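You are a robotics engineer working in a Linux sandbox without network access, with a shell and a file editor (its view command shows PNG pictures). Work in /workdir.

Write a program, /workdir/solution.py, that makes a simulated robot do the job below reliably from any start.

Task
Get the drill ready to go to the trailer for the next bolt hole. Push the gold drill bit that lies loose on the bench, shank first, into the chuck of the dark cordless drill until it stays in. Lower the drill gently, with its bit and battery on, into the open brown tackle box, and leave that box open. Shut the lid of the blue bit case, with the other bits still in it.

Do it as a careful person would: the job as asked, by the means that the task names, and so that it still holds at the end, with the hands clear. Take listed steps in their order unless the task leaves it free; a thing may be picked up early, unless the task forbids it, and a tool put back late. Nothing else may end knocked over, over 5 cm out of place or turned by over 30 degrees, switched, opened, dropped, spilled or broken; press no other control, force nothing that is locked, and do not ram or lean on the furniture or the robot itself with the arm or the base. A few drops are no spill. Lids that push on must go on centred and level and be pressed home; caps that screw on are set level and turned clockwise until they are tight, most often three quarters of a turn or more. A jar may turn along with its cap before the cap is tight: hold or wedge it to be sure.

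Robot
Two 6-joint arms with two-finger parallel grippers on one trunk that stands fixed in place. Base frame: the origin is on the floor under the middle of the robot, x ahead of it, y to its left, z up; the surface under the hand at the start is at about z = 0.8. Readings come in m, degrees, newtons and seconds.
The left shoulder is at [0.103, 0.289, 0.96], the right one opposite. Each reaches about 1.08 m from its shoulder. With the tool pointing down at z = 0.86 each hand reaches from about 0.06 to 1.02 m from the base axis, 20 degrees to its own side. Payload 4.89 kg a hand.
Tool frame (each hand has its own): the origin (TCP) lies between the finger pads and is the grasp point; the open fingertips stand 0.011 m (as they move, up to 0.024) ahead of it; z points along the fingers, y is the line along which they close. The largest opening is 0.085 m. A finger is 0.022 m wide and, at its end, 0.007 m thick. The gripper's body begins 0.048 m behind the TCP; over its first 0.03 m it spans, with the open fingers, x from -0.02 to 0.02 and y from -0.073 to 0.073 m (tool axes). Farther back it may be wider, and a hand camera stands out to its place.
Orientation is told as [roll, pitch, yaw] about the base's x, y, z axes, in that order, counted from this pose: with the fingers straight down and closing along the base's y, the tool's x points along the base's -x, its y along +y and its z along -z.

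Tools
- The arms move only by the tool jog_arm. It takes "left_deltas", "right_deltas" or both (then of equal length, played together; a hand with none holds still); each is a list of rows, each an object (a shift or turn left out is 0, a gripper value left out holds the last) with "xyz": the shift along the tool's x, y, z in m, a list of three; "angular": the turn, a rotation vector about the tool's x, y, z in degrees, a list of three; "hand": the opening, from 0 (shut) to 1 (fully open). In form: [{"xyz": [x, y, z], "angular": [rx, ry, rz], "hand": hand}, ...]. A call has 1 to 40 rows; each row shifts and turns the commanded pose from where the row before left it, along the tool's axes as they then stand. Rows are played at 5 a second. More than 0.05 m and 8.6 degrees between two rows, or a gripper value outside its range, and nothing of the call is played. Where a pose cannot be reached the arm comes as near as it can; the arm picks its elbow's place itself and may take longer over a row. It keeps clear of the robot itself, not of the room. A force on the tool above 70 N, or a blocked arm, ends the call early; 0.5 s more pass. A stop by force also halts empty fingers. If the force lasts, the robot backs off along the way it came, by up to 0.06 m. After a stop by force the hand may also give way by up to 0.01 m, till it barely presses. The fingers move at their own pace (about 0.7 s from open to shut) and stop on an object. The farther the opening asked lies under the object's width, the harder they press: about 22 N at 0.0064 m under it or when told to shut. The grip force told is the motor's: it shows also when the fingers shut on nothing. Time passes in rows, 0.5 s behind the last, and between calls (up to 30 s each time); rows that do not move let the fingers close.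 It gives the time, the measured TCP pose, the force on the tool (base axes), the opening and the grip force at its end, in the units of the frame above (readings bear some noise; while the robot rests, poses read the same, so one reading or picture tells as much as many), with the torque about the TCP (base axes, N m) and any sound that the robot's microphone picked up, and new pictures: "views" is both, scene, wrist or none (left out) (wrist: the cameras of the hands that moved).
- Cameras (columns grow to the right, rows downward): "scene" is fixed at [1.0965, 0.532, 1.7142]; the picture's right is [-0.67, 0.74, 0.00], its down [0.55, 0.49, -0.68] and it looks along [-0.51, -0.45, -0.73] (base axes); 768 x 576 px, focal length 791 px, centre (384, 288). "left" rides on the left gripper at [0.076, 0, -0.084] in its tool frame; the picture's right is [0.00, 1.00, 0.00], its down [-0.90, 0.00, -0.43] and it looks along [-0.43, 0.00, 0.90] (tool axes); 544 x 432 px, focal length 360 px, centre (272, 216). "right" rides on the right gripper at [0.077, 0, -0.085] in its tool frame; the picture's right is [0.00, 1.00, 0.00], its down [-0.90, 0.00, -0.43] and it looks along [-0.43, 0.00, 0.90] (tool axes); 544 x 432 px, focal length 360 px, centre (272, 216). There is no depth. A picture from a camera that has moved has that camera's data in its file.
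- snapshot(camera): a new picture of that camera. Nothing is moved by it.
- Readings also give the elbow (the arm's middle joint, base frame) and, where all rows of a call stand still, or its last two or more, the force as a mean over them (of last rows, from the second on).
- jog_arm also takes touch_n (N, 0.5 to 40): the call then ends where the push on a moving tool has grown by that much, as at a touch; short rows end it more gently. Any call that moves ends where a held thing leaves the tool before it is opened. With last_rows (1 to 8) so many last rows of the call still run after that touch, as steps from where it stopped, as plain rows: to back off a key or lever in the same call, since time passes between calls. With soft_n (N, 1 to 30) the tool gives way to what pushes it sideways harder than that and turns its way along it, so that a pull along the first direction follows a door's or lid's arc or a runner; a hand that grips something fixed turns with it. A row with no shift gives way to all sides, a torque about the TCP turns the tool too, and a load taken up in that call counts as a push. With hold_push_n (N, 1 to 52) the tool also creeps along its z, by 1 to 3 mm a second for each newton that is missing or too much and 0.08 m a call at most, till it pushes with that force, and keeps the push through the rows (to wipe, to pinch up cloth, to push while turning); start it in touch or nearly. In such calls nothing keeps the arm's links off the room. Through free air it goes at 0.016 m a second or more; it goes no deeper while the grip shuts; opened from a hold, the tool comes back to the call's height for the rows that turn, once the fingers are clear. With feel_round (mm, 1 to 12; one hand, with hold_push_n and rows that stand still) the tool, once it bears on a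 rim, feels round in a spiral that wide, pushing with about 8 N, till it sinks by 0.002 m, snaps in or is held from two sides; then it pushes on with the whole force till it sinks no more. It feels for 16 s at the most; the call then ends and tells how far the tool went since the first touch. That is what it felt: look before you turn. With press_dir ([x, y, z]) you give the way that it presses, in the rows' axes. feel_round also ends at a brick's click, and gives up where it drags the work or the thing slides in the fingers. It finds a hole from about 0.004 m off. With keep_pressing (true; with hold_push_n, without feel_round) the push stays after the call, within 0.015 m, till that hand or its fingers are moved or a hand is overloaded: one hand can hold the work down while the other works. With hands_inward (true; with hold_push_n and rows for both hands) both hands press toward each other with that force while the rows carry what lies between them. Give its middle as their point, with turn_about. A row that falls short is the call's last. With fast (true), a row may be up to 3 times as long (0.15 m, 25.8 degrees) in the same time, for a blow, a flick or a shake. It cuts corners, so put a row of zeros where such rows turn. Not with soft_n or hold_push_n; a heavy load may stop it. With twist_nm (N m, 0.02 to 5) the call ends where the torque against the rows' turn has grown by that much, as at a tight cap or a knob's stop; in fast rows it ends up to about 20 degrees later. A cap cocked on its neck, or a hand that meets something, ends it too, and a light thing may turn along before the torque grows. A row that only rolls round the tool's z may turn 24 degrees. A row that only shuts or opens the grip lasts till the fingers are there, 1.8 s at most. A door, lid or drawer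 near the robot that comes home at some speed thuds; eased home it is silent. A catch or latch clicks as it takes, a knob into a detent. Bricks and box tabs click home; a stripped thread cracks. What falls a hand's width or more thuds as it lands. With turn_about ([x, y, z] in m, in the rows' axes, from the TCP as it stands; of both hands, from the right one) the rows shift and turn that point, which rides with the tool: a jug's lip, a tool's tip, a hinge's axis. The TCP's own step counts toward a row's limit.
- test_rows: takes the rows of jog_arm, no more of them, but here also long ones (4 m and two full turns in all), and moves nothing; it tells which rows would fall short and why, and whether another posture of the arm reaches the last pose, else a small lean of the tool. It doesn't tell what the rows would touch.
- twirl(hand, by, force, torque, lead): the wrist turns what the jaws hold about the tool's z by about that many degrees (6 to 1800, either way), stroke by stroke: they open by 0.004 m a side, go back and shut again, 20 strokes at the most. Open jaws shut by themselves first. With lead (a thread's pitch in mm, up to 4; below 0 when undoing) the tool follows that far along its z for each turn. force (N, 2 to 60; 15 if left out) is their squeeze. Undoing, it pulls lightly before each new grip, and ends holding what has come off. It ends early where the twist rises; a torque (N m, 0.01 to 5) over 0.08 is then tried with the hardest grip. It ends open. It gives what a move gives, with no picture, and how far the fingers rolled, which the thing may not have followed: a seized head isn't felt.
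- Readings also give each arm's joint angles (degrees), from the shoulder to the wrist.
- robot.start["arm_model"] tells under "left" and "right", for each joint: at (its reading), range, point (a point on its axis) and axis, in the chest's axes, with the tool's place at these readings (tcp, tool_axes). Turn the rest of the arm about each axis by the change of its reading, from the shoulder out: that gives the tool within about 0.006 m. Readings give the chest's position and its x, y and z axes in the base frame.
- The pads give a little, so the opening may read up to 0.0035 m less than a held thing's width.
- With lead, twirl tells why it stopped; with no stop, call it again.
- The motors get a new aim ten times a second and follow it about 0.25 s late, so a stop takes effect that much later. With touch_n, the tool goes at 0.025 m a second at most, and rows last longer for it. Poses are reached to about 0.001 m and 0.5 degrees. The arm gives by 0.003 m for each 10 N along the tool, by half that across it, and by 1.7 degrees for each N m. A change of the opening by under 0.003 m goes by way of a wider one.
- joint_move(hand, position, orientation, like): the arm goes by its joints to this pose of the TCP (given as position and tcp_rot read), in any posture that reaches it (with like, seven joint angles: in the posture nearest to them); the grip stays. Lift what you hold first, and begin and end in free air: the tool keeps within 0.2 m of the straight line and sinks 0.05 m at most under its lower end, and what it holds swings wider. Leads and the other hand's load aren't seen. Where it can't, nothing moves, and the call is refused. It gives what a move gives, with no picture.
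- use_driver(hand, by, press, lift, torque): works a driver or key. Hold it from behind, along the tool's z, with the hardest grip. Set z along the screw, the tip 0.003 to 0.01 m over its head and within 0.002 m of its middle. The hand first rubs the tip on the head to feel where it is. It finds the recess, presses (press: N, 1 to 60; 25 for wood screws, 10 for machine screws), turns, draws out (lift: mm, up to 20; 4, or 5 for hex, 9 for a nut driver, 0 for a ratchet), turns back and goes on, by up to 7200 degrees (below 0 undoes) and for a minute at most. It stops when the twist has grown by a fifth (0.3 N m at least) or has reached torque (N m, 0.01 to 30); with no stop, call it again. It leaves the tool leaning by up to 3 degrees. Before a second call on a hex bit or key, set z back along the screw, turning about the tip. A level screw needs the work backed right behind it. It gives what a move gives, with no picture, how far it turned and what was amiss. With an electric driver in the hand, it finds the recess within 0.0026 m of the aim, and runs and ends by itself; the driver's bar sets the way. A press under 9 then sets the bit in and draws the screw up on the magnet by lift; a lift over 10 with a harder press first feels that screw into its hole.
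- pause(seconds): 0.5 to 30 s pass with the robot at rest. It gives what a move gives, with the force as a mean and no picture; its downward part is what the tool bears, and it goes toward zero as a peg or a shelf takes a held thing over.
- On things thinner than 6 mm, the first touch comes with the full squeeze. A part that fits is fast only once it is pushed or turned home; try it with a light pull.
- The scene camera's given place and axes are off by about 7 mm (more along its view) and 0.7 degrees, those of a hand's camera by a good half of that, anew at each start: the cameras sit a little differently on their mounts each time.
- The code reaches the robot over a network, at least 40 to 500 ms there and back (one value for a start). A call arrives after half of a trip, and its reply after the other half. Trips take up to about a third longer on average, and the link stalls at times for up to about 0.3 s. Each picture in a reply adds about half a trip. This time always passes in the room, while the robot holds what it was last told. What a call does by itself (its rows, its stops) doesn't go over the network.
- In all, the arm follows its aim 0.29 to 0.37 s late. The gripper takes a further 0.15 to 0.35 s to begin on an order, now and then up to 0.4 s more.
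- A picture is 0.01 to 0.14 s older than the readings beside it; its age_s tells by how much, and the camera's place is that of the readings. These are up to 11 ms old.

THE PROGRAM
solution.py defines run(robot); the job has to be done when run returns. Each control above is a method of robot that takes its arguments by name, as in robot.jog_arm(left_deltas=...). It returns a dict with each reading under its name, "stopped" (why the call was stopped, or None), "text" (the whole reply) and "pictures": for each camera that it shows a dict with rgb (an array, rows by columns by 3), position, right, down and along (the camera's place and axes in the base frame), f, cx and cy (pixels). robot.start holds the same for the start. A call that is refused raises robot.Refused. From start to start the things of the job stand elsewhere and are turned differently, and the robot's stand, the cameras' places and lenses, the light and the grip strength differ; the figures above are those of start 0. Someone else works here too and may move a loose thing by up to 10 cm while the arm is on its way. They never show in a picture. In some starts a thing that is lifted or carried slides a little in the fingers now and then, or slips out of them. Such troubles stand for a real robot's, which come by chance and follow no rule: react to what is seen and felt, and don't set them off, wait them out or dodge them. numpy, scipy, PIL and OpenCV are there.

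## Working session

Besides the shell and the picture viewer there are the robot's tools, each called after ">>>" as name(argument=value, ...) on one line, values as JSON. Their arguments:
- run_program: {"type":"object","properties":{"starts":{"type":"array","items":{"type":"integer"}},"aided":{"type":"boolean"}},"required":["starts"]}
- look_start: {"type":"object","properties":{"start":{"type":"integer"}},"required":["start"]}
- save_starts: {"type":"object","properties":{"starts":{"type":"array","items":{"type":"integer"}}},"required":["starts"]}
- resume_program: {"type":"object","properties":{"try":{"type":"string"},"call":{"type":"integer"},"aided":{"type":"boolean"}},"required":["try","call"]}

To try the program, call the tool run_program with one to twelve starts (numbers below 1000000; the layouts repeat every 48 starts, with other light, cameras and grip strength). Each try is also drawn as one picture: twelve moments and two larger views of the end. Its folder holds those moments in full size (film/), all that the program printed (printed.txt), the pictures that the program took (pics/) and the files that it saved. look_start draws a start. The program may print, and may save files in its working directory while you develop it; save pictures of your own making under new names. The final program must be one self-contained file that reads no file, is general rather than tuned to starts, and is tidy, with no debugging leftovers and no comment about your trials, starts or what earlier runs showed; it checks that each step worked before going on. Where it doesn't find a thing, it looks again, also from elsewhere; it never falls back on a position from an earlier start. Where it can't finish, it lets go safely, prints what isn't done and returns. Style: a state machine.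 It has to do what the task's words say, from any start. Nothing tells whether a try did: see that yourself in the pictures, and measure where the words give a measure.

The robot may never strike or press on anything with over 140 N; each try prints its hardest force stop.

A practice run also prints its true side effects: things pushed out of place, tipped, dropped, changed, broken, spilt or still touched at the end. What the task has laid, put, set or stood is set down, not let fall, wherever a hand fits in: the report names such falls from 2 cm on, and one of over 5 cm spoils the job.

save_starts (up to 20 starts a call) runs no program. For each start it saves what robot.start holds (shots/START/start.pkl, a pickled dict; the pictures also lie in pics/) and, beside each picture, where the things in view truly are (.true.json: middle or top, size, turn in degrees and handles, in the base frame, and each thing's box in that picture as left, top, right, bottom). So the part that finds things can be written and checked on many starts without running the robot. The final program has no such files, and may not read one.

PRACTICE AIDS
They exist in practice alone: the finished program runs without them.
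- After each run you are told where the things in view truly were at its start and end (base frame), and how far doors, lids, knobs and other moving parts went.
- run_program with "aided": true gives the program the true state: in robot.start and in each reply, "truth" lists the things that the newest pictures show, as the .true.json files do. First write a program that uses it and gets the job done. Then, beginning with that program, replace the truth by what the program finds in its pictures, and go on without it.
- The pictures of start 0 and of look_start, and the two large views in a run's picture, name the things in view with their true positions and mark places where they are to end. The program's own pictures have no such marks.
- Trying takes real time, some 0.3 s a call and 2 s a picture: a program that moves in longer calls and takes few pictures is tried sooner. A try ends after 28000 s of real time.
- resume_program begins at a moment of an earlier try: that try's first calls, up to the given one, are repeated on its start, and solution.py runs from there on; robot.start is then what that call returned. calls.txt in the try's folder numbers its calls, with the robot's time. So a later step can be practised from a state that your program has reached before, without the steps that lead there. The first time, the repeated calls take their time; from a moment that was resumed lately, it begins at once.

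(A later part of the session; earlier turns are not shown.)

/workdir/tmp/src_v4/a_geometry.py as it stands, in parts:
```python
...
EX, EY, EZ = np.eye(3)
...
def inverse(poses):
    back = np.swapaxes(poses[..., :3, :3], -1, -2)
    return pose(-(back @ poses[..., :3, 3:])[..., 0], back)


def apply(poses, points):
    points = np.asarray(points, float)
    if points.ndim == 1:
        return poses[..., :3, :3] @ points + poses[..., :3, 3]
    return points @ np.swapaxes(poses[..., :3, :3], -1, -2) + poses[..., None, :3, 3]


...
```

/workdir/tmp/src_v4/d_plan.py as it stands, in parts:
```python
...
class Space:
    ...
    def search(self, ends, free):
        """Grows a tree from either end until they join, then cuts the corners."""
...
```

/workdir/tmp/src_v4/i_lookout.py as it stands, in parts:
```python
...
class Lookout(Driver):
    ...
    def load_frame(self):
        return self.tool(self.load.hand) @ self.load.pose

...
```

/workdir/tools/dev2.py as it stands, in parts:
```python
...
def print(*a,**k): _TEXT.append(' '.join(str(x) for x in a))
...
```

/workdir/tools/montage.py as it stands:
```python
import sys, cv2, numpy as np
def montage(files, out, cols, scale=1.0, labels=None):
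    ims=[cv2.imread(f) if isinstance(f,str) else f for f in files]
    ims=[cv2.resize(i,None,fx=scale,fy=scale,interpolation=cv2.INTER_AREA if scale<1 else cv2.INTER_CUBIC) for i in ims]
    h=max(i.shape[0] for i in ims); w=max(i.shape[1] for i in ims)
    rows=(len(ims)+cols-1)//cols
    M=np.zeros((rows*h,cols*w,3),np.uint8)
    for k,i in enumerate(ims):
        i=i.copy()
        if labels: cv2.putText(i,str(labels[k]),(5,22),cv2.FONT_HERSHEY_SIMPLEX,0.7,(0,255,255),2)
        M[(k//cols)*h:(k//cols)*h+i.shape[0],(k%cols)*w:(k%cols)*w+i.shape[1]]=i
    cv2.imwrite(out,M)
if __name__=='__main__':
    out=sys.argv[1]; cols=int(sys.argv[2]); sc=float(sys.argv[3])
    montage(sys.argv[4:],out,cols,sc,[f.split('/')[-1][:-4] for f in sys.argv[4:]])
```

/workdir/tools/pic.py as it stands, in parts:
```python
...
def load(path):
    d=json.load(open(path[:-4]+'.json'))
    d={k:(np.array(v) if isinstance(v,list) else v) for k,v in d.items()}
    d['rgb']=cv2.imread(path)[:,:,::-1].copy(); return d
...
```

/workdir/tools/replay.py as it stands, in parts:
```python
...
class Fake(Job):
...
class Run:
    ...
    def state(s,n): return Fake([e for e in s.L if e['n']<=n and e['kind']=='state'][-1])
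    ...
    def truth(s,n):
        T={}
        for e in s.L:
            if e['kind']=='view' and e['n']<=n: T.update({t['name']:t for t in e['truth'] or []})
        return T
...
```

>>> run_program(starts=[23,26,27,29,31,32,34,35,36,37,38,39], aided=true)

```text
start 23: the program ran to its end; ended at 683 s after 313 calls; force stops 0; side effects: none; picture: runs/037_start23/film.png
truly, at the start (base frame, m): drill chuck middle [0.65, 0.099, 0.948], turned to -0.0 degrees (shut 0.0, open 360.0); black cordless drill middle [0.668, 0.07, 0.86], turned 31.0 degrees; tackle box top [0.972, -0.08, 0.804], turned -37.0 degrees; blue bit case lid middle [0.737, 0.352, 0.888], turned to 112.0 degrees (shut 0.0, open 112.0); drill speed switch middle [0.62, 0.148, 0.891], slid to 0.0 (shut 0.0, open 0.01); drill clutch ring middle [0.644, 0.109, 0.913], turned to 0.0 degrees (shut 0.0, open 120.0); large drill bit middle [0.505, -0.01, 0.805], turned -135.0 degrees; drill direction switch middle [0.659, 0.093, 0.873], slid to 0.005 (shut -0.005, open 0.005); drill trigger middle [0.667, 0.07, 0.886], slid to -0.0 (shut 0.0, open 0.008); drill battery middle [0.733, -0.039, 0.864], turned 31.0 degrees
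truly, at the end (base frame, m): drill chuck middle [0.968, 0.001, 0.952], turned to -0.2 degrees (shut 0.0, open 360.0); black cordless drill middle [0.965, -0.033, 0.864], turned -4.0 degrees; blue bit case lid middle [0.815, 0.274, 0.826], turned to -0.0 degrees (shut 0.0, open 112.0)
truly, parts that move: drill chuck turns from 0 (shut) to 360 (open) degrees: -0 at the start, -0.2 to -0 on the way, -0.2 at the end; blue bit case lid turns from 0 (shut) to 112 (open) degrees: 112 at the start, -0 to 112 on the way, -0 at the end; drill speed switch slides from 0 (shut) to 10 (open) mm: 0 at the start, 0 to 0 on the way, 0 at the end; drill clutch ring turns from 0 (shut) to 120 (open) degrees: 0 at the start, 0 to 0 on the way, 0 at the end; drill direction switch slides from -5 (shut) to 5 (open) mm: 5 at the start, 5 to 5 on the way, 5 at the end; drill trigger slides from 0 (shut) to 8 (open) mm: -0 at the start, -0 to -0 on the way, -0 at the end; blue bit case latch slides from 0 (shut) to 22 (open) mm: 0 at the start, 0 to 0 on the way, -0 at the end; tackle box lid turns from 0 (shut) to 98 (open) degrees: 98 at the start, 98 to 98 on the way, 98 at the end
The job is done. / calls 313 setbacks 0 t 683

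start 26: the program ran to its end; ended at 818 s after 368 calls; force stops 0; side effects: none; picture: runs/037_start26/film.png
truly, at the start (base frame, m): drill chuck middle [0.473, 0.253, 0.948], turned to -0.0 degrees (shut 0.0, open 360.0); black cordless drill middle [0.485, 0.221, 0.86], turned 20.0 degrees; tackle box top [0.694, -0.115, 0.804], turned 134.0 degrees; blue bit case lid middle [0.702, 0.387, 0.888], turned to 112.0 degrees (shut 0.0, open 112.0); brown tackle box middle [0.692, -0.112, 0.895], turned 134.0 degrees; tackle box lid middle [0.596, -0.012, 1.136], turned to 98.0 degrees (shut 0.0, open 98.0); drill speed switch middle [0.454, 0.307, 0.891], slid to 0.0 (shut 0.0, open 0.01); drill clutch ring middle [0.469, 0.264, 0.913], turned to 0.0 degrees (shut 0.0, open 120.0); drill direction switch middle [0.481, 0.246, 0.873], slid to 0.005 (shut -0.005, open 0.005); drill trigger middle [0.485, 0.222, 0.886], slid to -0.0 (shut 0.0, open 0.008); large drill bit middle [0.47, 0.025, 0.805], turned -135.0 degrees
truly, at the end (base frame, m): drill chuck middle [0.704, -0.037, 0.952], turned to -0.5 degrees (shut 0.0, open 360.0); black cordless drill middle [0.698, -0.071, 0.864], turned -10.0 degrees; blue bit case lid middle [0.78, 0.309, 0.826], turned to -0.0 degrees (shut 0.0, open 112.0)
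truly, parts that move: drill chuck turns from 0 (shut) to 360 (open) degrees: -0 at the start, -0.8 to -0 on the way, -0.5 at the end; blue bit case lid turns from 0 (shut) to 112 (open) degrees: 112 at the start, -0 to 112 on the way, -0 at the end; tackle box lid turns from 0 (shut) to 98 (open) degrees: 98 at the start, 98 to 98 on the way, 98 at the end; drill speed switch slides from 0 (shut) to 10 (open) mm: 0 at the start, 0 to 0 on the way, 0 at the end; drill clutch ring turns from 0 (shut) to 120 (open) degrees: 0 at the start, 0 to 0 on the way, 0 at the end; drill direction switch slides from -5 (shut) to 5 (open) mm: 5 at the start, 5 to 5 on the way, 5 at the end; drill trigger slides from 0 (shut) to 8 (open) mm: -0 at the start, -0 to -0 on the way, -0 at the end; blue bit case latch slides from 0 (shut) to 22 (open) mm: 0 at the start, 0 to 0 on the way, -0 at the end
The job is done. / calls 368 setbacks 0 t 818

start 27: the program ran to its end; ended at 838 s after 350 calls; force stops 0; side effects: none; picture: runs/037_start27/film.png
truly, at the start (base frame, m): drill chuck middle [0.529, 0.133, 0.948], turned to -0.0 degrees (shut 0.0, open 360.0); black cordless drill middle [0.553, 0.157, 0.86], turned 136.0 degrees; tackle box top [0.776, -0.133, 0.804], turned 139.0 degrees; blue bit case lid middle [0.702, 0.387, 0.888], turned to 112.0 degrees (shut 0.0, open 112.0); tackle box lid middle [0.669, -0.04, 1.136], turned to 98.0 degrees (shut 0.0, open 98.0); brown tackle box middle [0.773, -0.13, 0.895], turned 139.0 degrees; drill clutch ring middle [0.521, 0.124, 0.913], turned to 0.0 degrees (shut 0.0, open 120.0); drill trigger middle [0.552, 0.157, 0.886], slid to -0.0 (shut 0.0, open 0.008); drill direction switch middle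 [0.532, 0.143, 0.873], slid to 0.005 (shut -0.005, open 0.005); drill speed switch middle [0.49, 0.091, 0.891], slid to 0.0 (shut 0.0, open 0.01); drill battery middle [0.64, 0.249, 0.864], turned 136.0 degrees; large drill bit middle [0.47, 0.025, 0.805], turned -135.0 degrees
truly, at the end (base frame, m): drill chuck middle [0.778, -0.058, 0.952], turned to 0.0 degrees (shut 0.0, open 360.0); black cordless drill middle [0.775, -0.092, 0.864], turned -5.0 degrees; tackle box top [0.776, -0.133, 0.804], turned 139.0 degrees; blue bit case lid middle [0.78, 0.309, 0.826], turned to -0.0 degrees (shut 0.0, open 112.0)
truly, parts that move: drill chuck turns from 0 (shut) to 360 (open) degrees: -0 at the start, -0.1 to -0 on the way, 0 at the end; blue bit case lid turns from 0 (shut) to 112 (open) degrees: 112 at the start, -0 to 112 on the way, -0 at the end; tackle box lid turns from 0 (shut) to 98 (open) degrees: 98 at the start, 98 to 98 on the way, 98 at the end; drill clutch ring turns from 0 (shut) to 120 (open) degrees: 0 at the start, 0 to 0 on the way, 0 at the end; drill trigger slides from 0 (shut) to 8 (open) mm: -0 at the start, -0 to -0 on the way, -0 at the end; drill direction switch slides from -5 (shut) to 5 (open) mm: 5 at the start, 5 to 5 on the way, 5 at the end; drill speed switch slides from 0 (shut) to 10 (open) mm: 0 at the start, 0 to 0 on the way, 0 at the end; blue bit case latch slides from 0 (shut) to 22 (open) mm: 0 at the start, 0 to 0 on the way, 0 at the end
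The job is done. / calls 350 setbacks 0 t 838

start 29: the program ran to its end; ended at 718 s after 328 calls; force stops 0; side effects: none; picture: runs/037_start29/film.png
truly, at the start (base frame, m): drill chuck middle [0.527, 0.271, 0.948], turned to -0.0 degrees (shut 0.0, open 360.0); black cordless drill middle [0.51, 0.242, 0.86], turned -30.0 degrees; tackle box top [0.947, -0.177, 0.804], turned 68.0 degrees; blue bit case lid middle [0.737, 0.352, 0.888], turned to 112.0 degrees (shut 0.0, open 112.0); drill clutch ring middle [0.534, 0.282, 0.913], turned to 0.0 degrees (shut 0.0, open 120.0); drill speed switch middle [0.556, 0.321, 0.891], slid to 0.0 (shut 0.0, open 0.01); drill trigger middle [0.511, 0.242, 0.886], slid to -0.0 (shut 0.0, open 0.008); drill direction switch middle [0.527, 0.26, 0.873], slid to 0.005 (shut -0.005, open 0.005); drill battery middle [0.447, 0.132, 0.864], turned -30.0 degrees; large drill bit middle [0.505, -0.01, 0.805], turned -135.0 degrees
truly, at the end (base frame, m): drill chuck middle [1.017, -0.157, 0.952], turned to 0.1 degrees (shut 0.0, open 360.0); black cordless drill middle [0.984, -0.165, 0.864], turned -76.0 degrees; tackle box top [0.947, -0.177, 0.804], turned 68.0 degrees; blue bit case lid middle [0.815, 0.274, 0.826], turned to -0.0 degrees (shut 0.0, open 112.0)
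truly, parts that move: drill chuck turns from 0 (shut) to 360 (open) degrees: -0 at the start, -0 to 0.1 on the way, 0.1 at the end; blue bit case lid turns from 0 (shut) to 112 (open) degrees: 112 at the start, -0 to 112 on the way, -0 at the end; drill clutch ring turns from 0 (shut) to 120 (open) degrees: 0 at the start, 0 to 0 on the way, 0 at the end; drill speed switch slides from 0 (shut) to 10 (open) mm: 0 at the start, 0 to 0 on the way, 0 at the end; drill trigger slides from 0 (shut) to 8 (open) mm: -0 at the start, -0 to -0 on the way, -0 at the end; drill direction switch slides from -5 (shut) to 5 (open) mm: 5 at the start, 5 to 5 on the way, 5 at the end; blue bit case latch slides from 0 (shut) to 22 (open) mm: 0 at the start, 0 to 0 on the way, -0 at the end; tackle box lid turns from 0 (shut) to 98 (open) degrees: 98 at the start, 98 to 98 on the way, 98 at the end
Setback: stopped in row 14 (left hand): the held thing left the tool; the commanded pose i / The job is done. / calls 328 setbacks 1 t 718

start 31: the program ran to its end; ended at 784 s after 366 calls; force stops 0; side effects: none; picture: runs/037_start31/film.png
truly, at the start (base frame, m): drill chuck middle [0.525, 0.031, 0.948], turned to -0.0 degrees (shut 0.0, open 360.0); black cordless drill middle [0.541, 0.061, 0.86], turned 151.0 degrees; blue bit case lid middle [0.707, 0.253, 0.888], turned to 112.0 degrees (shut 0.0, open 112.0); drill battery middle [0.602, 0.172, 0.864], turned 151.0 degrees; drill speed switch middle [0.497, -0.019, 0.891], slid to 0.0 (shut 0.0, open 0.01); drill clutch ring middle [0.519, 0.02, 0.913], turned to 0.0 degrees (shut 0.0, open 120.0); large drill bit middle [0.47, -0.116, 0.805], turned -135.0 degrees; drill trigger middle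 [0.541, 0.06, 0.886], slid to -0.0 (shut 0.0, open 0.008); thickest drill bit middle [0.736, 0.137, 0.809], turned -138.0 degrees; thick drill bit middle [0.759, 0.152, 0.808], turned -138.0 degrees; blue bit case middle [0.777, 0.175, 0.811], turned -138.0 degrees; drill direction switch middle [0.525, 0.042, 0.873], slid to 0.005 (shut -0.005, open 0.005); medium drill bit middle [0.785, 0.165, 0.807], turned -138.0 degrees; thin drill bit middle [0.808, 0.181, 0.806], turned -138.0 degrees; thinnest drill bit middle [0.832, 0.197, 0.806], turned -138.0 degrees; blue bit case latch middle [0.805, 0.086, 0.818], slid to -0.0 (shut 0.0, open 0.022)
truly, at the end (base frame, m): drill chuck middle [0.965, -0.177, 0.952], turned to -2.8 degrees (shut 0.0, open 360.0); black cordless drill middle [0.94, -0.2, 0.864], turned -47.0 degrees; blue bit case lid middle [0.781, 0.171, 0.826], turned to -0.0 degrees (shut 0.0, open 112.0)
truly, parts that move: drill chuck turns from 0 (shut) to 360 (open) degrees: -0 at the start, -2.8 to 0.4 on the way, -2.8 at the end; blue bit case lid turns from 0 (shut) to 112 (open) degrees: 112 at the start, -0 to 112 on the way, -0 at the end; drill speed switch slides from 0 (shut) to 10 (open) mm: 0 at the start, 0 to 0 on the way, 0 at the end; drill clutch ring turns from 0 (shut) to 120 (open) degrees: 0 at the start, 0 to 0 on the way, 0 at the end; drill trigger slides from 0 (shut) to 8 (open) mm: -0 at the start, -0 to -0 on the way, -0 at the end; drill direction switch slides from -5 (shut) to 5 (open) mm: 5 at the start, 5 to 5 on the way, 5 at the end; blue bit case latch slides from 0 (shut) to 22 (open) mm: -0 at the start, -0 to -0 on the way, 0 at the end; tackle box lid turns from 0 (shut) to 98 (open) degrees: 98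 at the start, 98 to 98 on the way, 98 at the end
The job is done. / calls 366 setbacks 0 t 784

start 32: the program ran to its end; ended at 673 s after 274 calls; force stops 0; side effects: none; picture: runs/037_start32/film.png
truly, at the start (base frame, m): drill chuck middle [0.52, 0.082, 0.948], turned to -0.0 degrees (shut 0.0, open 360.0); black cordless drill middle [0.539, 0.11, 0.86], turned 145.0 degrees; blue bit case lid middle [0.667, 0.352, 0.888], turned to 112.0 degrees (shut 0.0, open 112.0); tackle box lid middle [0.559, -0.227, 1.136], turned to 98.0 degrees (shut 0.0, open 98.0); drill battery middle [0.612, 0.214, 0.864], turned 145.0 degrees; brown tackle box middle [0.659, -0.131, 0.895], turned -136.0 degrees; blue bit case middle [0.74, 0.278, 0.811], turned -135.0 degrees; thick drill bit middle [0.724, 0.255, 0.808], turned -135.0 degrees; thin drill bit middle [0.772, 0.286, 0.806], turned -135.0 degrees; medium drill bit middle [0.75, 0.269, 0.807], turned -135.0 degrees; thickest drill bit middle [0.701, 0.238, 0.809], turned -135.0 degrees; thinnest drill bit middle [0.795, 0.302, 0.806], turned -135.0 degrees
truly, at the end (base frame, m): drill chuck middle [0.663, -0.205, 0.952], turned to -0.4 degrees (shut 0.0, open 360.0); black cordless drill middle [0.661, -0.171, 0.864], turned -176.0 degrees; blue bit case lid middle [0.745, 0.274, 0.826], turned to -0.0 degrees (shut 0.0, open 112.0); tackle box lid middle [0.559, -0.227, 1.136], turned to 98.0 degrees (shut 0.0, open 98.0)
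truly, parts that move: drill chuck turns from 0 (shut) to 360 (open) degrees: -0 at the start, -0.4 to -0 on the way, -0.4 at the end; blue bit case lid turns from 0 (shut) to 112 (open) degrees: 112 at the start, -0 to 112 on the way, -0 at the end; tackle box lid turns from 0 (shut) to 98 (open) degrees: 98 at the start, 98 to 98 on the way, 98 at the end; drill clutch ring turns from 0 (shut) to 120 (open) degrees: 0 at the start, 0 to 0 on the way, 0 at the end; drill trigger slides from 0 (shut) to 8 (open) mm: -0 at the start, -0 to -0 on the way, -0 at the end; drill direction switch slides from -5 (shut) to 5 (open) mm: 5 at the start, 5 to 5 on the way, 5 at the end; drill speed switch slides from 0 (shut) to 10 (open) mm: 0 at the start, 0 to 0 on the way, 0 at the end; blue bit case latch slides from 0 (shut) to 22 (open) mm: 0 at the start, 0 to 0 on the way, 0 at the end
The job is done. / calls 274 setbacks 0 t 673

start 34: the program ran to its end; ended at 871 s after 384 calls; force stops 0; side effects: none; picture: runs/037_start34/film.png
truly, at the start (base frame, m): drill chuck middle [0.685, -0.056, 0.948], turned to -0.0 degrees (shut 0.0, open 360.0); black cordless drill middle [0.699, -0.025, 0.86], turned 155.0 degrees; tackle box top [0.88, -0.305, 0.804], turned -69.0 degrees; blue bit case lid middle [0.737, 0.281, 0.888], turned to 112.0 degrees (shut 0.0, open 112.0); drill speed switch middle [0.661, -0.108, 0.891], slid to 0.0 (shut 0.0, open 0.01); drill clutch ring middle [0.68, -0.067, 0.913], turned to 0.0 degrees (shut 0.0, open 120.0); drill direction switch middle [0.684, -0.046, 0.873], slid to 0.005 (shut -0.005, open 0.005); drill trigger middle [0.699, -0.026, 0.886], slid to -0.0 (shut 0.0, open 0.008); drill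 battery middle [0.753, 0.089, 0.864], turned 155.0 degrees; large drill bit middle [0.505, -0.081, 0.805], turned -135.0 degrees; thickest drill bit middle [0.771, 0.168, 0.809], turned -135.0 degrees; thick drill bit middle [0.795, 0.184, 0.808], turned -135.0 degrees; brown tackle box middle [0.881, -0.309, 0.895], turned -69.0 degrees; tackle box lid middle [0.93, -0.438, 1.136], turned to 98.0 degrees (shut 0.0, open 98.0); blue bit case middle [0.811, 0.207, 0.811], turned -135.0 degrees; medium drill bit middle [0.82, 0.198, 0.807], turned -135.0 degrees
truly, at the end (base frame, m): drill chuck middle [0.945, -0.301, 0.952], turned to 0.1 degrees (shut 0.0, open 360.0); black cordless drill middle [0.911, -0.299, 0.864], turned -93.0 degrees; blue bit case lid middle [0.815, 0.203, 0.826], turned to -0.0 degrees (shut 0.0, open 112.0)
truly, parts that move: drill chuck turns from 0 (shut) to 360 (open) degrees: -0 at the start, -0.2 to 0.1 on the way, 0.1 at the end; blue bit case lid turns from 0 (shut) to 112 (open) degrees: 112 at the start, -0 to 112 on the way, -0 at the end; drill speed switch slides from 0 (shut) to 10 (open) mm: 0 at the start, 0 to 0 on the way, 0 at the end; drill clutch ring turns from 0 (shut) to 120 (open) degrees: 0 at the start, 0 to 0 on the way, 0 at the end; drill direction switch slides from -5 (shut) to 5 (open) mm: 5 at the start, 5 to 5 on the way, 5 at the end; drill trigger slides from 0 (shut) to 8 (open) mm: -0 at the start, -0 to -0 on the way, -0 at the end; tackle box lid turns from 0 (shut) to 98 (open) degrees: 98 at the start, 98 to 98 on the way, 98 at the end; blue bit case latch slides from 0 (shut) to 22 (open) mm: 0 at the start, 0 to 0 on the way, -0 at the end
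Setback: stopped in row 12 (right hand): the held thing left the tool; the commanded pose  / The job is done. / calls 384 setbacks 1 t 871

start 35: the program ran to its end; ended at 832 s after 355 calls; force stops 0; side effects: none; picture: runs/037_start35/film.png
truly, at the start (base frame, m): drill chuck middle [0.411, 0.026, 0.948], turned to -0.0 degrees (shut 0.0, open 360.0); black cordless drill middle [0.433, 0.052, 0.86], turned 138.0 degrees; tackle box top [0.886, -0.132, 0.804], turned -106.0 degrees; blue bit case lid middle [0.702, 0.316, 0.888], turned to 112.0 degrees (shut 0.0, open 112.0); drill battery middle [0.518, 0.146, 0.864], turned 138.0 degrees; drill trigger middle [0.433, 0.051, 0.886], slid to -0.0 (shut 0.0, open 0.008); drill clutch ring middle [0.403, 0.017, 0.913], turned to 0.0 degrees (shut 0.0, open 120.0); drill speed switch middle [0.373, -0.016, 0.891], slid to 0.0 (shut 0.0, open 0.01); drill direction switch middle [0.413, 0.037, 0.873], slid to 0.005 (shut -0.005, open 0.005); thickest drill bit middle [0.736, 0.203, 0.809], turned -135.0 degrees; large drill bit middle [0.47, -0.045, 0.805], turned -135.0 degrees; thick drill bit middle [0.759, 0.219, 0.808], turned -135.0 degrees; tackle box lid middle [0.846, -0.268, 1.136], turned to 98.0 degrees (shut 0.0, open 98.0); blue bit case middle [0.776, 0.243, 0.811], turned -135.0 degrees; medium drill bit middle [0.785, 0.233, 0.807], turned -135.0 degrees; thin drill bit middle [0.807, 0.251, 0.806], turned -135.0 degrees
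truly, at the end (base frame, m): drill chuck middle [0.949, -0.101, 0.952], turned to 0.0 degrees (shut 0.0, open 360.0); black cordless drill middle [0.918, -0.117, 0.864], turned -63.0 degrees; tackle box top [0.886, -0.132, 0.804], turned -106.0 degrees; blue bit case lid middle [0.78, 0.238, 0.826], turned to -0.0 degrees (shut 0.0, open 112.0)
truly, parts that move: drill chuck turns from 0 (shut) to 360 (open) degrees: -0 at the start, -0 to 0.2 on the way, 0 at the end; blue bit case lid turns from 0 (shut) to 112 (open) degrees: 112 at the start, -0 to 112 on the way, -0 at the end; drill trigger slides from 0 (shut) to 8 (open) mm: -0 at the start, -0 to -0 on the way, -0 at the end; drill clutch ring turns from 0 (shut) to 120 (open) degrees: 0 at the start, 0 to 0 on the way, 0 at the end; drill speed switch slides from 0 (shut) to 10 (open) mm: 0 at the start, 0 to 0 on the way, 0 at the end; drill direction switch slides from -5 (shut) to 5 (open) mm: 5 at the start, 5 to 5 on the way, 5 at the end; tackle box lid turns from 0 (shut) to 98 (open) degrees: 98 at the start, 98 to 98 on the way, 98 at the end; blue bit case latch slides from 0 (shut) to 22 (open) mm: 0 at the start, 0 to 0 on the way, 0 at the end
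Setback: stopped in row 14 (right hand): the held thing left the tool; the commanded pose  / The job is done. / calls 355 setbacks 1 t 832

start 36: the program ran to its end; ended at 707 s after 346 calls; force stops 0; side effects: none; picture: runs/037_start36/film.png
truly, at the start (base frame, m): drill chuck middle [0.614, -0.046, 0.948], turned to -0.0 degrees (shut 0.0, open 360.0); black cordless drill middle [0.582, -0.032, 0.86], turned -114.0 degrees; tackle box top [0.855, -0.281, 0.804], turned -54.0 degrees; blue bit case lid middle [0.702, 0.316, 0.888], turned to 112.0 degrees (shut 0.0, open 112.0); drill clutch ring middle [0.625, -0.051, 0.913], turned to 0.0 degrees (shut 0.0, open 120.0); drill trigger middle [0.583, -0.033, 0.886], slid to -0.0 (shut 0.0, open 0.008); drill speed switch middle [0.666, -0.069, 0.891], slid to 0.0 (shut 0.0, open 0.01); drill direction switch middle [0.603, -0.047, 0.873], slid to 0.005 (shut -0.005, open 0.005); drill battery middle [0.467, 0.019, 0.864], turned -114.0 degrees; large drill bit middle [0.47, -0.045, 0.805], turned -135.0 degrees; thickest drill bit middle [0.736, 0.203, 0.809], turned -135.0 degrees; thick drill bit middle [0.759, 0.219, 0.808], turned -135.0 degrees
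truly, at the end (base frame, m): drill chuck middle [0.93, -0.288, 0.952], turned to -0.4 degrees (shut 0.0, open 360.0); black cordless drill middle [0.896, -0.286, 0.864], turned -94.0 degrees; blue bit case lid middle [0.78, 0.238, 0.826], turned to -0.0 degrees (shut 0.0, open 112.0)
truly, parts that move: drill chuck turns from 0 (shut) to 360 (open) degrees: -0 at the start, -0.6 to -0 on the way, -0.4 at the end; blue bit case lid turns from 0 (shut) to 112 (open) degrees: 112 at the start, -0 to 112 on the way, -0 at the end; drill clutch ring turns from 0 (shut) to 120 (open) degrees: 0 at the start, 0 to 0 on the way, 0 at the end; drill trigger slides from 0 (shut) to 8 (open) mm: -0 at the start, -0 to -0 on the way, -0 at the end; drill speed switch slides from 0 (shut) to 10 (open) mm: 0 at the start, 0 to 0 on the way, 0 at the end; drill direction switch slides from -5 (shut) to 5 (open) mm: 5 at the start, 5 to 5 on the way, 5 at the end; tackle box lid turns from 0 (shut) to 98 (open) degrees: 98 at the start, 98 to 98 on the way, 98 at the end; blue bit case latch slides from 0 (shut) to 22 (open) mm: 0 at the start, 0 to 0 on the way, -0 at the end
The job is done. / calls 346 setbacks 0 t 707

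start 37: the program ran to its end; ended at 830 s after 347 calls; force stops 0; side effects: none; picture: runs/037_start37/film.png
truly, at the start (base frame, m): drill chuck middle [0.591, -0.025, 0.948], turned to -0.0 degrees (shut 0.0, open 360.0); black cordless drill middle [0.625, -0.026, 0.86], turned 87.0 degrees; tackle box top [0.797, -0.278, 0.804], turned -67.0 degrees; blue bit case lid middle [0.702, 0.246, 0.888], turned to 112.0 degrees (shut 0.0, open 112.0); drill clutch ring middle [0.579, -0.024, 0.913], turned to 0.0 degrees (shut 0.0, open 120.0); drill speed switch middle [0.534, -0.021, 0.891], slid to 0.0 (shut 0.0, open 0.01); drill trigger middle [0.625, -0.026, 0.886], slid to -0.0 (shut 0.0, open 0.008); drill direction switch middle [0.601, -0.02, 0.873], slid to 0.005 (shut -0.005, open 0.005); large drill bit middle [0.47, -0.116, 0.805], turned -135.0 degrees; thickest drill bit middle [0.736, 0.132, 0.809], turned -135.0 degrees; drill battery middle [0.752, -0.034, 0.864], turned 87.0 degrees; thick drill bit middle [0.759, 0.148, 0.808], turned -135.0 degrees; tackle box lid middle [0.851, -0.409, 1.136], turned to 98.0 degrees (shut 0.0, open 98.0); blue bit case middle [0.776, 0.172, 0.811], turned -135.0 degrees; medium drill bit middle [0.785, 0.163, 0.807], turned -135.0 degrees; brown tackle box middle [0.798, -0.282, 0.895], turned -67.0 degrees
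truly, at the end (base frame, m): drill chuck middle [0.859, -0.272, 0.952], turned to -0.0 degrees (shut 0.0, open 360.0); black cordless drill middle [0.825, -0.272, 0.864], turned -91.0 degrees; blue bit case lid middle [0.78, 0.168, 0.826], turned to -0.0 degrees (shut 0.0, open 112.0)
truly, parts that move: drill chuck turns from 0 (shut) to 360 (open) degrees: -0 at the start, -0 to -0 on the way, -0 at the end; blue bit case lid turns from 0 (shut) to 112 (open) degrees: 112 at the start, -0 to 112 on the way, -0 at the end; drill clutch ring turns from 0 (shut) to 120 (open) degrees: 0 at the start, 0 to 0 on the way, 0 at the end; drill speed switch slides from 0 (shut) to 10 (open) mm: 0 at the start, 0 to 0 on the way, 0 at the end; drill trigger slides from 0 (shut) to 8 (open) mm: -0 at the start, -0 to -0 on the way, -0 at the end; drill direction switch slides from -5 (shut) to 5 (open) mm: 5 at the start, 5 to 5 on the way, 5 at the end; tackle box lid turns from 0 (shut) to 98 (open) degrees: 98 at the start, 98 to 98 on the way, 98 at the end; blue bit case latch slides from 0 (shut) to 22 (open) mm: 0 at the start, 0 to 0 on the way, 0 at the end
The job is done. / calls 347 setbacks 0 t 830

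start 38: the program ran to its end; ended at 751 s after 346 calls; force stops 0; side effects: none; picture: runs/037_start38/film.png
truly, at the start (base frame, m): drill chuck middle [0.713, -0.073, 0.948], turned to -0.0 degrees (shut 0.0, open 360.0); black cordless drill middle [0.689, -0.098, 0.86], turned -43.0 degrees; tackle box top [0.868, -0.305, 0.804], turned -48.0 degrees; blue bit case lid middle [0.702, 0.246, 0.888], turned to 112.0 degrees (shut 0.0, open 112.0); drill battery middle [0.603, -0.19, 0.864], turned -43.0 degrees; drill trigger middle [0.69, -0.097, 0.886], slid to -0.0 (shut 0.0, open 0.008); drill clutch ring middle [0.721, -0.064, 0.913], turned to 0.0 degrees (shut 0.0, open 120.0); drill direction switch middle [0.71, -0.083, 0.873], slid to 0.005 (shut -0.005, open 0.005); large drill bit middle [0.47, -0.116, 0.805], turned -135.0 degrees; drill speed switch middle [0.752, -0.031, 0.891], slid to 0.0 (shut 0.0, open 0.01); thickest drill bit middle [0.736, 0.132, 0.809], turned -135.0 degrees
truly, at the end (base frame, m): drill chuck middle [0.854, -0.378, 0.952], turned to 0.1 degrees (shut 0.0, open 360.0); black cordless drill middle [0.862, -0.344, 0.864], turned 168.0 degrees; tackle box top [0.868, -0.305, 0.804], turned -48.0 degrees; blue bit case lid middle [0.78, 0.168, 0.826], turned to -0.0 degrees (shut 0.0, open 112.0)
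truly, parts that move: drill chuck turns from 0 (shut) to 360 (open) degrees: -0 at the start, -0 to 0.2 on the way, 0.1 at the end; blue bit case lid turns from 0 (shut) to 112 (open) degrees: 112 at the start, -0 to 112 on the way, -0 at the end; drill trigger slides from 0 (shut) to 8 (open) mm: -0 at the start, -0 to -0 on the way, -0 at the end; drill clutch ring turns from 0 (shut) to 120 (open) degrees: 0 at the start, 0 to 0 on the way, 0 at the end; drill direction switch slides from -5 (shut) to 5 (open) mm: 5 at the start, 5 to 5 on the way, 5 at the end; drill speed switch slides from 0 (shut) to 10 (open) mm: 0 at the start, 0 to 0 on the way, 0 at the end; tackle box lid turns from 0 (shut) to 98 (open) degrees: 98 at the start, 98 to 98 on the way, 98 at the end; blue bit case latch slides from 0 (shut) to 22 (open) mm: 0 at the start, 0 to 0 on the way, 0 at the end
Setback: stopped in row 15 (left hand): the held thing left the tool; the commanded pose i / The job is done. / calls 346 setbacks 1 t 751

start 39: the program ran to its end; ended at 939 s after 447 calls; force stops 0; side effects: none; picture: runs/037_start39/film.png
truly, at the start (base frame, m): drill chuck middle [0.705, 0.039, 0.948], turned to -0.0 degrees (shut 0.0, open 360.0); black cordless drill middle [0.672, 0.032, 0.86], turned -77.0 degrees; tackle box top [0.844, -0.313, 0.804], turned 44.0 degrees; blue bit case lid middle [0.702, 0.316, 0.888], turned to 112.0 degrees (shut 0.0, open 112.0); drill clutch ring middle [0.717, 0.042, 0.913], turned to 0.0 degrees (shut 0.0, open 120.0); drill battery middle [0.548, 0.004, 0.864], turned -77.0 degrees; drill trigger middle [0.673, 0.032, 0.886], slid to -0.0 (shut 0.0, open 0.008); large drill bit middle [0.47,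 -0.045, 0.805], turned -135.0 degrees; drill direction switch middle [0.697, 0.032, 0.873], slid to 0.005 (shut -0.005, open 0.005); drill speed switch middle [0.761, 0.052, 0.891], slid to 0.0 (shut 0.0, open 0.01); thickest drill bit middle [0.736, 0.203, 0.809], turned -135.0 degrees; thick drill bit middle [0.759, 0.219, 0.808], turned -135.0 degrees
truly, at the end (base frame, m): drill chuck middle [0.917, -0.325, 0.952], turned to 0.1 degrees (shut 0.0, open 360.0); black cordless drill middle [0.883, -0.319, 0.864], turned -101.0 degrees; blue bit case lid middle [0.78, 0.238, 0.826], turned to -0.0 degrees (shut 0.0, open 112.0)
truly, parts that move: drill chuck turns from 0 (shut) to 360 (open) degrees: -0 at the start, -0.6 to 0.1 on the way, 0.1 at the end; blue bit case lid turns from 0 (shut) to 112 (open) degrees: 112 at the start, -0 to 112 on the way, -0 at the end; drill clutch ring turns from 0 (shut) to 120 (open) degrees: 0 at the start, 0 to 0 on the way, 0 at the end; drill trigger slides from 0 (shut) to 8 (open) mm: -0 at the start, -0 to -0 on the way, -0 at the end; drill direction switch slides from -5 (shut) to 5 (open) mm: 5 at the start, 5 to 5 on the way, 5 at the end; drill speed switch slides from 0 (shut) to 10 (open) mm: 0 at the start, 0 to 0 on the way, 0 at the end; tackle box lid turns from 0 (shut) to 98 (open) degrees: 98 at the start, 98 to 98 on the way, 98 at the end; blue bit case latch slides from 0 (shut) to 22 (open) mm: 0 at the start, 0 to 0 on the way, 0 at the end
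Setback: stopped in row 9 (right hand): the held thing left the tool; the commanded pose i / The job is done. / calls 447 setbacks 1 t 939
```

```bash
cd /workdir; for s in 29 34 35 38 39; do echo "== $s"; grep -B7 -A8 "^Setback" runs/037_start$s/log.txt | cut -c1-190 | grep -v "^      box" ; done; grep -h "# push 20" runs/037_*/log.txt | cut -c1-140
```

```text
== 29
[32] t=58 decide
[33] t=80 pick_bit
[54] t=121 present_bit
   [56] stop: stopped in row 14 (left hand): the held thing left the tool; the commanded pose is now the measured one
   [56] heard: thud
Setback: stopped in row 14 (left hand): the held thing left the tool; the commanded pose is now the measured one
[56] t=129 recover
[57] t=131 survey
[85] t=193 decide
[86] t=198 pick_bit
== 34
[92] t=214 decide
[93] t=219 pick_bit
[117] t=264 present_bit
   [118] stop: stopped in row 12 (right hand): the held thing left the tool; the commanded pose is now the measured one
   [118] heard: thud
Setback: stopped in row 12 (right hand): the held thing left the tool; the commanded pose is now the measured one
[118] t=267 recover
[119] t=269 survey
[147] t=330 decide
[147] t=330 pick_bit
== 35
       cpu 0
[4] t=8 survey
[32] t=64 decide
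[33] t=86 pick_bit
   [52] stop: stopped in row 14 (right hand): the held thing left the tool; the commanded pose is now the measured one
Setback: stopped in row 14 (right hand): the held thing left the tool; the commanded pose is now the measured one
[52] t=127 recover
[54] t=130 survey
[82] t=194 decide
[83] t=200 pick_bit
== 38
[32] t=59 decide
[33] t=81 pick_bit
[56] t=124 present_bit
   [58] stop: stopped in row 15 (left hand): the held thing left the tool; the commanded pose is now the measured one
   [58] heard: thud
Setback: stopped in row 15 (left hand): the held thing left the tool; the commanded pose is now the measured one
[58] t=130 recover
[59] t=132 survey
[89] t=199 decide
[90] t=204 pick_bit
== 39
[88] t=194 decide
[89] t=198 pick_bit
[111] t=237 present_bit
   [113] stop: stopped in row 9 (right hand): the held thing left the tool; the commanded pose is now the measured one
   [113] heard: thud
Setback: stopped in row 9 (right hand): the held thing left the tool; the commanded pose is now the measured one
[113] t=243 recover
[114] t=245 survey
[142] t=302 decide
[143] t=306 take_drill
      # push 20 steps 8 end [  0.19  -2.44 -25.65] f [-0.21  0.55 12.8 ] grip right 20.6
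      # push 20 steps 6 end [ -5.26   0.66 106.05] f [ 0.36  1.48 13.42] grip right 11.2
      # push 20 steps 2 end [ -2.45  -1.08 -20.67] f [ 0.71  2.16 11.87] grip left 34.1
      # push 20 steps 3 end [ -1.37  -2.3  -20.91] f [-1.66 -0.2  12.73] grip right 28.8
      # push 20 steps 2 end [  0.72  -2.09 -20.83] f [-1.49  0.43 11.62] grip left 35.6
      # push 20 steps 3 end [ -0.39  -2.11 -20.36] f [-0.19  1.04 15.04] grip right 42.8
      # push 20 steps 3 end [ -1.52   0.01 -21.8 ] f [-1.3   1.33 12.83] grip left 23.7
      # push 20 steps 3 end [  0.15  -3.64 -20.86] f [-1.02 -0.49 13.55] grip right 29.7
      # push 20 steps 2 end [  1.31  -2.83 -19.1 ] f [-0.26  0.41 13.44] grip right 25.9
      # push 20 steps 2 end [ -1.13  -5.06 -18.72] f [-1.28 -0.37 11.64] grip right 28.6
      # push 20 steps 3 end [  0.49  -3.7  -18.96] f [ 0.11  1.13 14.47] grip right 25.8
      # push 20 steps 5 end [ -0.68  -2.16 -20.99] f [-0.03  0.43 16.02] grip left 41.3
      # push 20 steps 2 end [ -1.43  -2.22 -20.53] f [ 0.25 -0.87 12.46] grip right 39.7
```

```bash
cd /workdir && cat > tmp/d1.py <<'EOF'
exec(open('/workdir/tools/replay.py').read())
import re
for d in sys.argv[1:]:
    txt=open('/workdir/'+d+'/log.txt').read()
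    m=re.search(r'\[(\d+)\] stop: .*left the tool',txt)
    if not m: continue
    n=int(m.group(1)); R=Run(d.split('/')[1])
    j=R.state(n+1); T0=R.truth(n); T1=R.truth(n+30)
    W=inverse(j.scene.wood.frame); h=j.load.hand if j.load else None
    st=[e for e in R.L if e['kind']=='state' and e['name']=='recover' and e['n']>=n][0]; j=Fake(st); h=j.load.hand
    b0,b1=T0['large drill bit'],T1['large drill bit']
    print(d,j.load.kind,'lay',apply(W,np.array(b0['centre'])),b0['yaw'],'hand at',apply(W,j.load_frame()[:3,3]),'axis',j.load_frame()[:3,2],'ended',apply(W,np.array(b1['centre'])),b1['yaw'],b1.get('tilt'))
EOF
python tmp/d1.py runs/0[1-3]*_start*/ 2>&1 | tail -20
```

```text
Traceback (most recent call last):
  File "/workdir/tmp/d1.py", line 4, in <module>
    txt=open('/workdir/'+d+'/log.txt').read()
        ~~~~^^^^^^^^^^^^^^^^^^^^^^^^^^
FileNotFoundError: [Errno 2] No such file or directory: '/workdir/runs/010_start2//log.txt'
```

```bash
cd /workdir && python tmp/d1.py $(grep -l "left the tool" runs/0[2-3]*/log.txt | xargs -n1 dirname) 2>&1 | tail -20
```

```text
runs/021_start0 bit lay [ 0.07 -0.26  0.81] -135.0 hand at [ 0.07 -0.31  0.84] axis [-0.71  0.7   0.  ] ended [ 0.07 -0.26  0.81] -135.0 90
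runs/024_start7 bit lay [ 0.2  -0.14  0.81] -165.0 hand at [ 0.17 -0.19  0.89] axis [-0.27  0.96 -0.01] ended [ 0.2  -0.14  0.81] -165.0 90
runs/030_start12 bit lay [ 0.07 -0.26  0.81] -135.0 hand at [ 0.07 -0.31  0.83] axis [-0.7   0.71 -0.01] ended [ 0.07 -0.26  0.81] -135.0 90
runs/037_start29 bit lay [ 0.07 -0.26  0.81] -135.0 hand at [ 0.09 -0.22  0.92] axis [ 0.81  0.57 -0.13] ended [ 0.07 -0.26  0.81] -135.0 90
runs/037_start34 bit lay [ 0.07 -0.26  0.81] -135.0 hand at [ 0.11 -0.29  0.96] axis [-0.77  0.53  0.35] ended [ 0.07 -0.26  0.81] -135.0 90
runs/037_start35 bit lay [ 0.07 -0.25  0.81] -135.0 hand at [ 0.07 -0.31  0.88] axis [-0.71  0.7  -0.01] ended [ 0.07 -0.25  0.81] -135.0 90
runs/037_start38 bit lay [ 0.07 -0.26  0.81] -135.0 hand at [ 0.13 -0.35  0.94] axis [-0.88  0.19  0.44] ended [ 0.07 -0.26  0.81] -135.0 90
runs/037_start39 bit lay [ 0.07 -0.26  0.81] -135.0 hand at [ 0.14 -0.28  0.97] axis [-0.44  0.37  0.82] ended [ 0.07 -0.26  0.81] -135.0 90
```

```bash
cd /workdir && python - <<'EOF'
s=open('tmp/d1.py').read()
s=s.replace("'ended',apply(W,np.array(b1['centre'])),b1['yaw'],b1.get('tilt'))","'ended',apply(W@Fake([e for e in R.L if e['kind']=='state' and e['name']=='decide' and e['n']>=n][0]).scene.bit.frame,0.058*EZ))")
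s=s.replace("apply(W,j.load_frame()[:3,3])","apply(W@j.load_frame(),0.058*EZ)")
open('tmp/d1.py','w').write(s)
EOF
python tmp/d1.py $(grep -l "left the tool" runs/0[2-3]*/log.txt | xargs -n1 dirname) 2>&1 | tail -20; cat runs/037_start39/printed.txt | head
```

```text
runs/021_start0 bit lay [ 0.07 -0.26  0.81] -135.0 hand at [ 0.07 -0.25  0.84] axis [-0.71  0.7   0.  ] ended [ 0.07 -0.26  0.8 ]
runs/024_start7 bit lay [ 0.2  -0.14  0.81] -165.0 hand at [ 0.2  -0.14  0.89] axis [-0.27  0.96 -0.01] ended [ 0.2  -0.14  0.8 ]
runs/030_start12 bit lay [ 0.07 -0.26  0.81] -135.0 hand at [ 0.07 -0.25  0.83] axis [-0.7   0.71 -0.01] ended [ 0.07 -0.26  0.8 ]
runs/037_start29 bit lay [ 0.07 -0.26  0.81] -135.0 hand at [ 0.15 -0.23  0.91] axis [ 0.81  0.57 -0.13] ended [ 0.13 -0.23  0.8 ]
runs/037_start34 bit lay [ 0.07 -0.26  0.81] -135.0 hand at [ 0.1  -0.24  0.98] axis [-0.77  0.53  0.35] ended [ 0.09 -0.28  0.8 ]
runs/037_start35 bit lay [ 0.07 -0.25  0.81] -135.0 hand at [ 0.07 -0.25  0.88] axis [-0.71  0.7  -0.01] ended [ 0.07 -0.26  0.8 ]
runs/037_start38 bit lay [ 0.07 -0.26  0.81] -135.0 hand at [ 0.1  -0.31  0.97] axis [-0.88  0.19  0.44] ended [ 0.1  -0.31  0.8 ]
runs/037_start39 bit lay [ 0.07 -0.26  0.81] -135.0 hand at [ 0.14 -0.25  1.02] axis [-0.44  0.37  0.82] ended [ 0.11 -0.26  0.8 ]
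Setback: stopped in row 9 (right hand): the held thing left the tool; the commanded pose i / The job is done. / calls 447 setbacks 1 t 939
```

View /workdir/runs/037_start39/film.png

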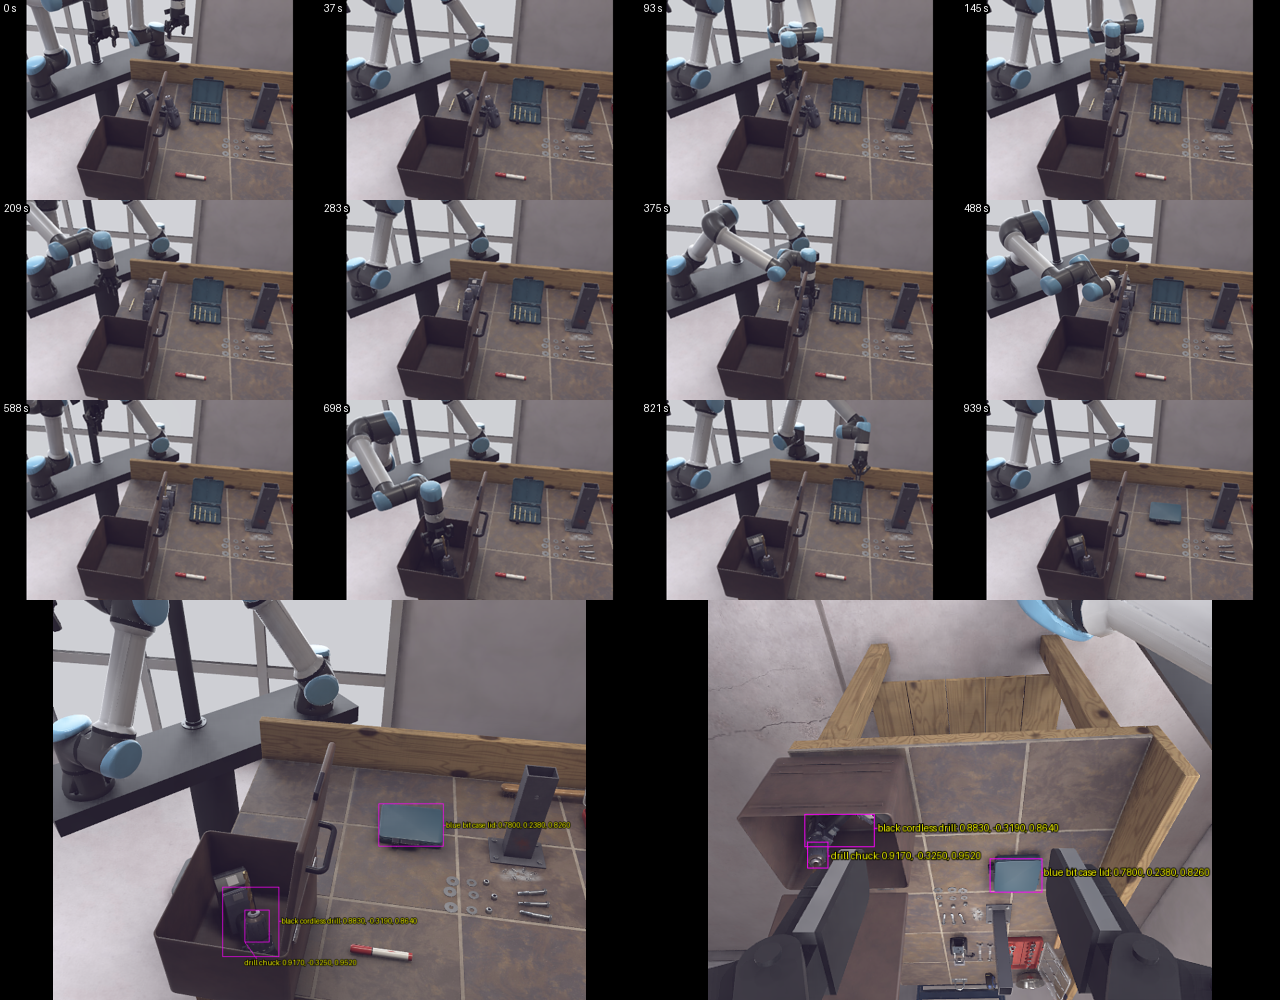

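```bash
cd /workdir && grep -H "TRUE MOVE" runs/0[2-3]*/log.txt | cut -c1-170 | awk -F'TRUE MOVE' '{print}' | python -c "
import sys,re
for l in sys.stdin:
    m=re.search(r'\[\s*(-?[\d.]+)\s+(-?[\d.]+)\s+(-?[\d.]+)\s*\]',l.split('TRUE MOVE')[1])
    v=[abs(float(x)) for x in m.groups()]
    if max(v[:2])>12: print(l.rstrip())
" | head -60; grep -h "^Setback" runs/0[2-3]*/log.txt | cut -c1-100 | sed 's/row [0-9]*/row/' | sort | uniq -c
```

```text
runs/021_start3/log.txt:   [360] TRUE MOVE large drill bit [ -14.    7. -212.] -103.0 -102.0
runs/037_start31/log.txt:   [246] TRUE MOVE large drill bit [  8. -13.   0.] -49.0 -51.0
runs/037_start34/log.txt:   [301] TRUE MOVE large drill bit [ -16.  -23. -206.] -99.0 -98.0
     18 Setback: not found: case
      1 Setback: not found: case, drill
      5 Setback: stopped in row (left hand): the force on the tool changed by as much as was asked; the c
     30 Setback: stopped in row (left hand): the force on the tool changed by as much as was asked; the co
      2 Setback: stopped in row (left hand): the held thing left the tool; the commanded pose is now the 
      1 Setback: stopped in row (left hand): the held thing left the tool; the commanded pose is now the m
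     19 Setback: stopped in row (right hand): the force on the tool changed by as much as was asked; the c
      3 Setback: stopped in row (right hand): the held thing left the tool; the commanded pose is now the
      2 Setback: stopped in row (right hand): the held thing left the tool; the commanded pose is now the 
      2 Setback: the bit does not stay in the chuck
      1 Setback: the bit missed the chuck's mouth
      1 Setback: the bit went past the chuck
      1 Setback: the box is no longer where it was
     19 Setback: the right hand fell short
```

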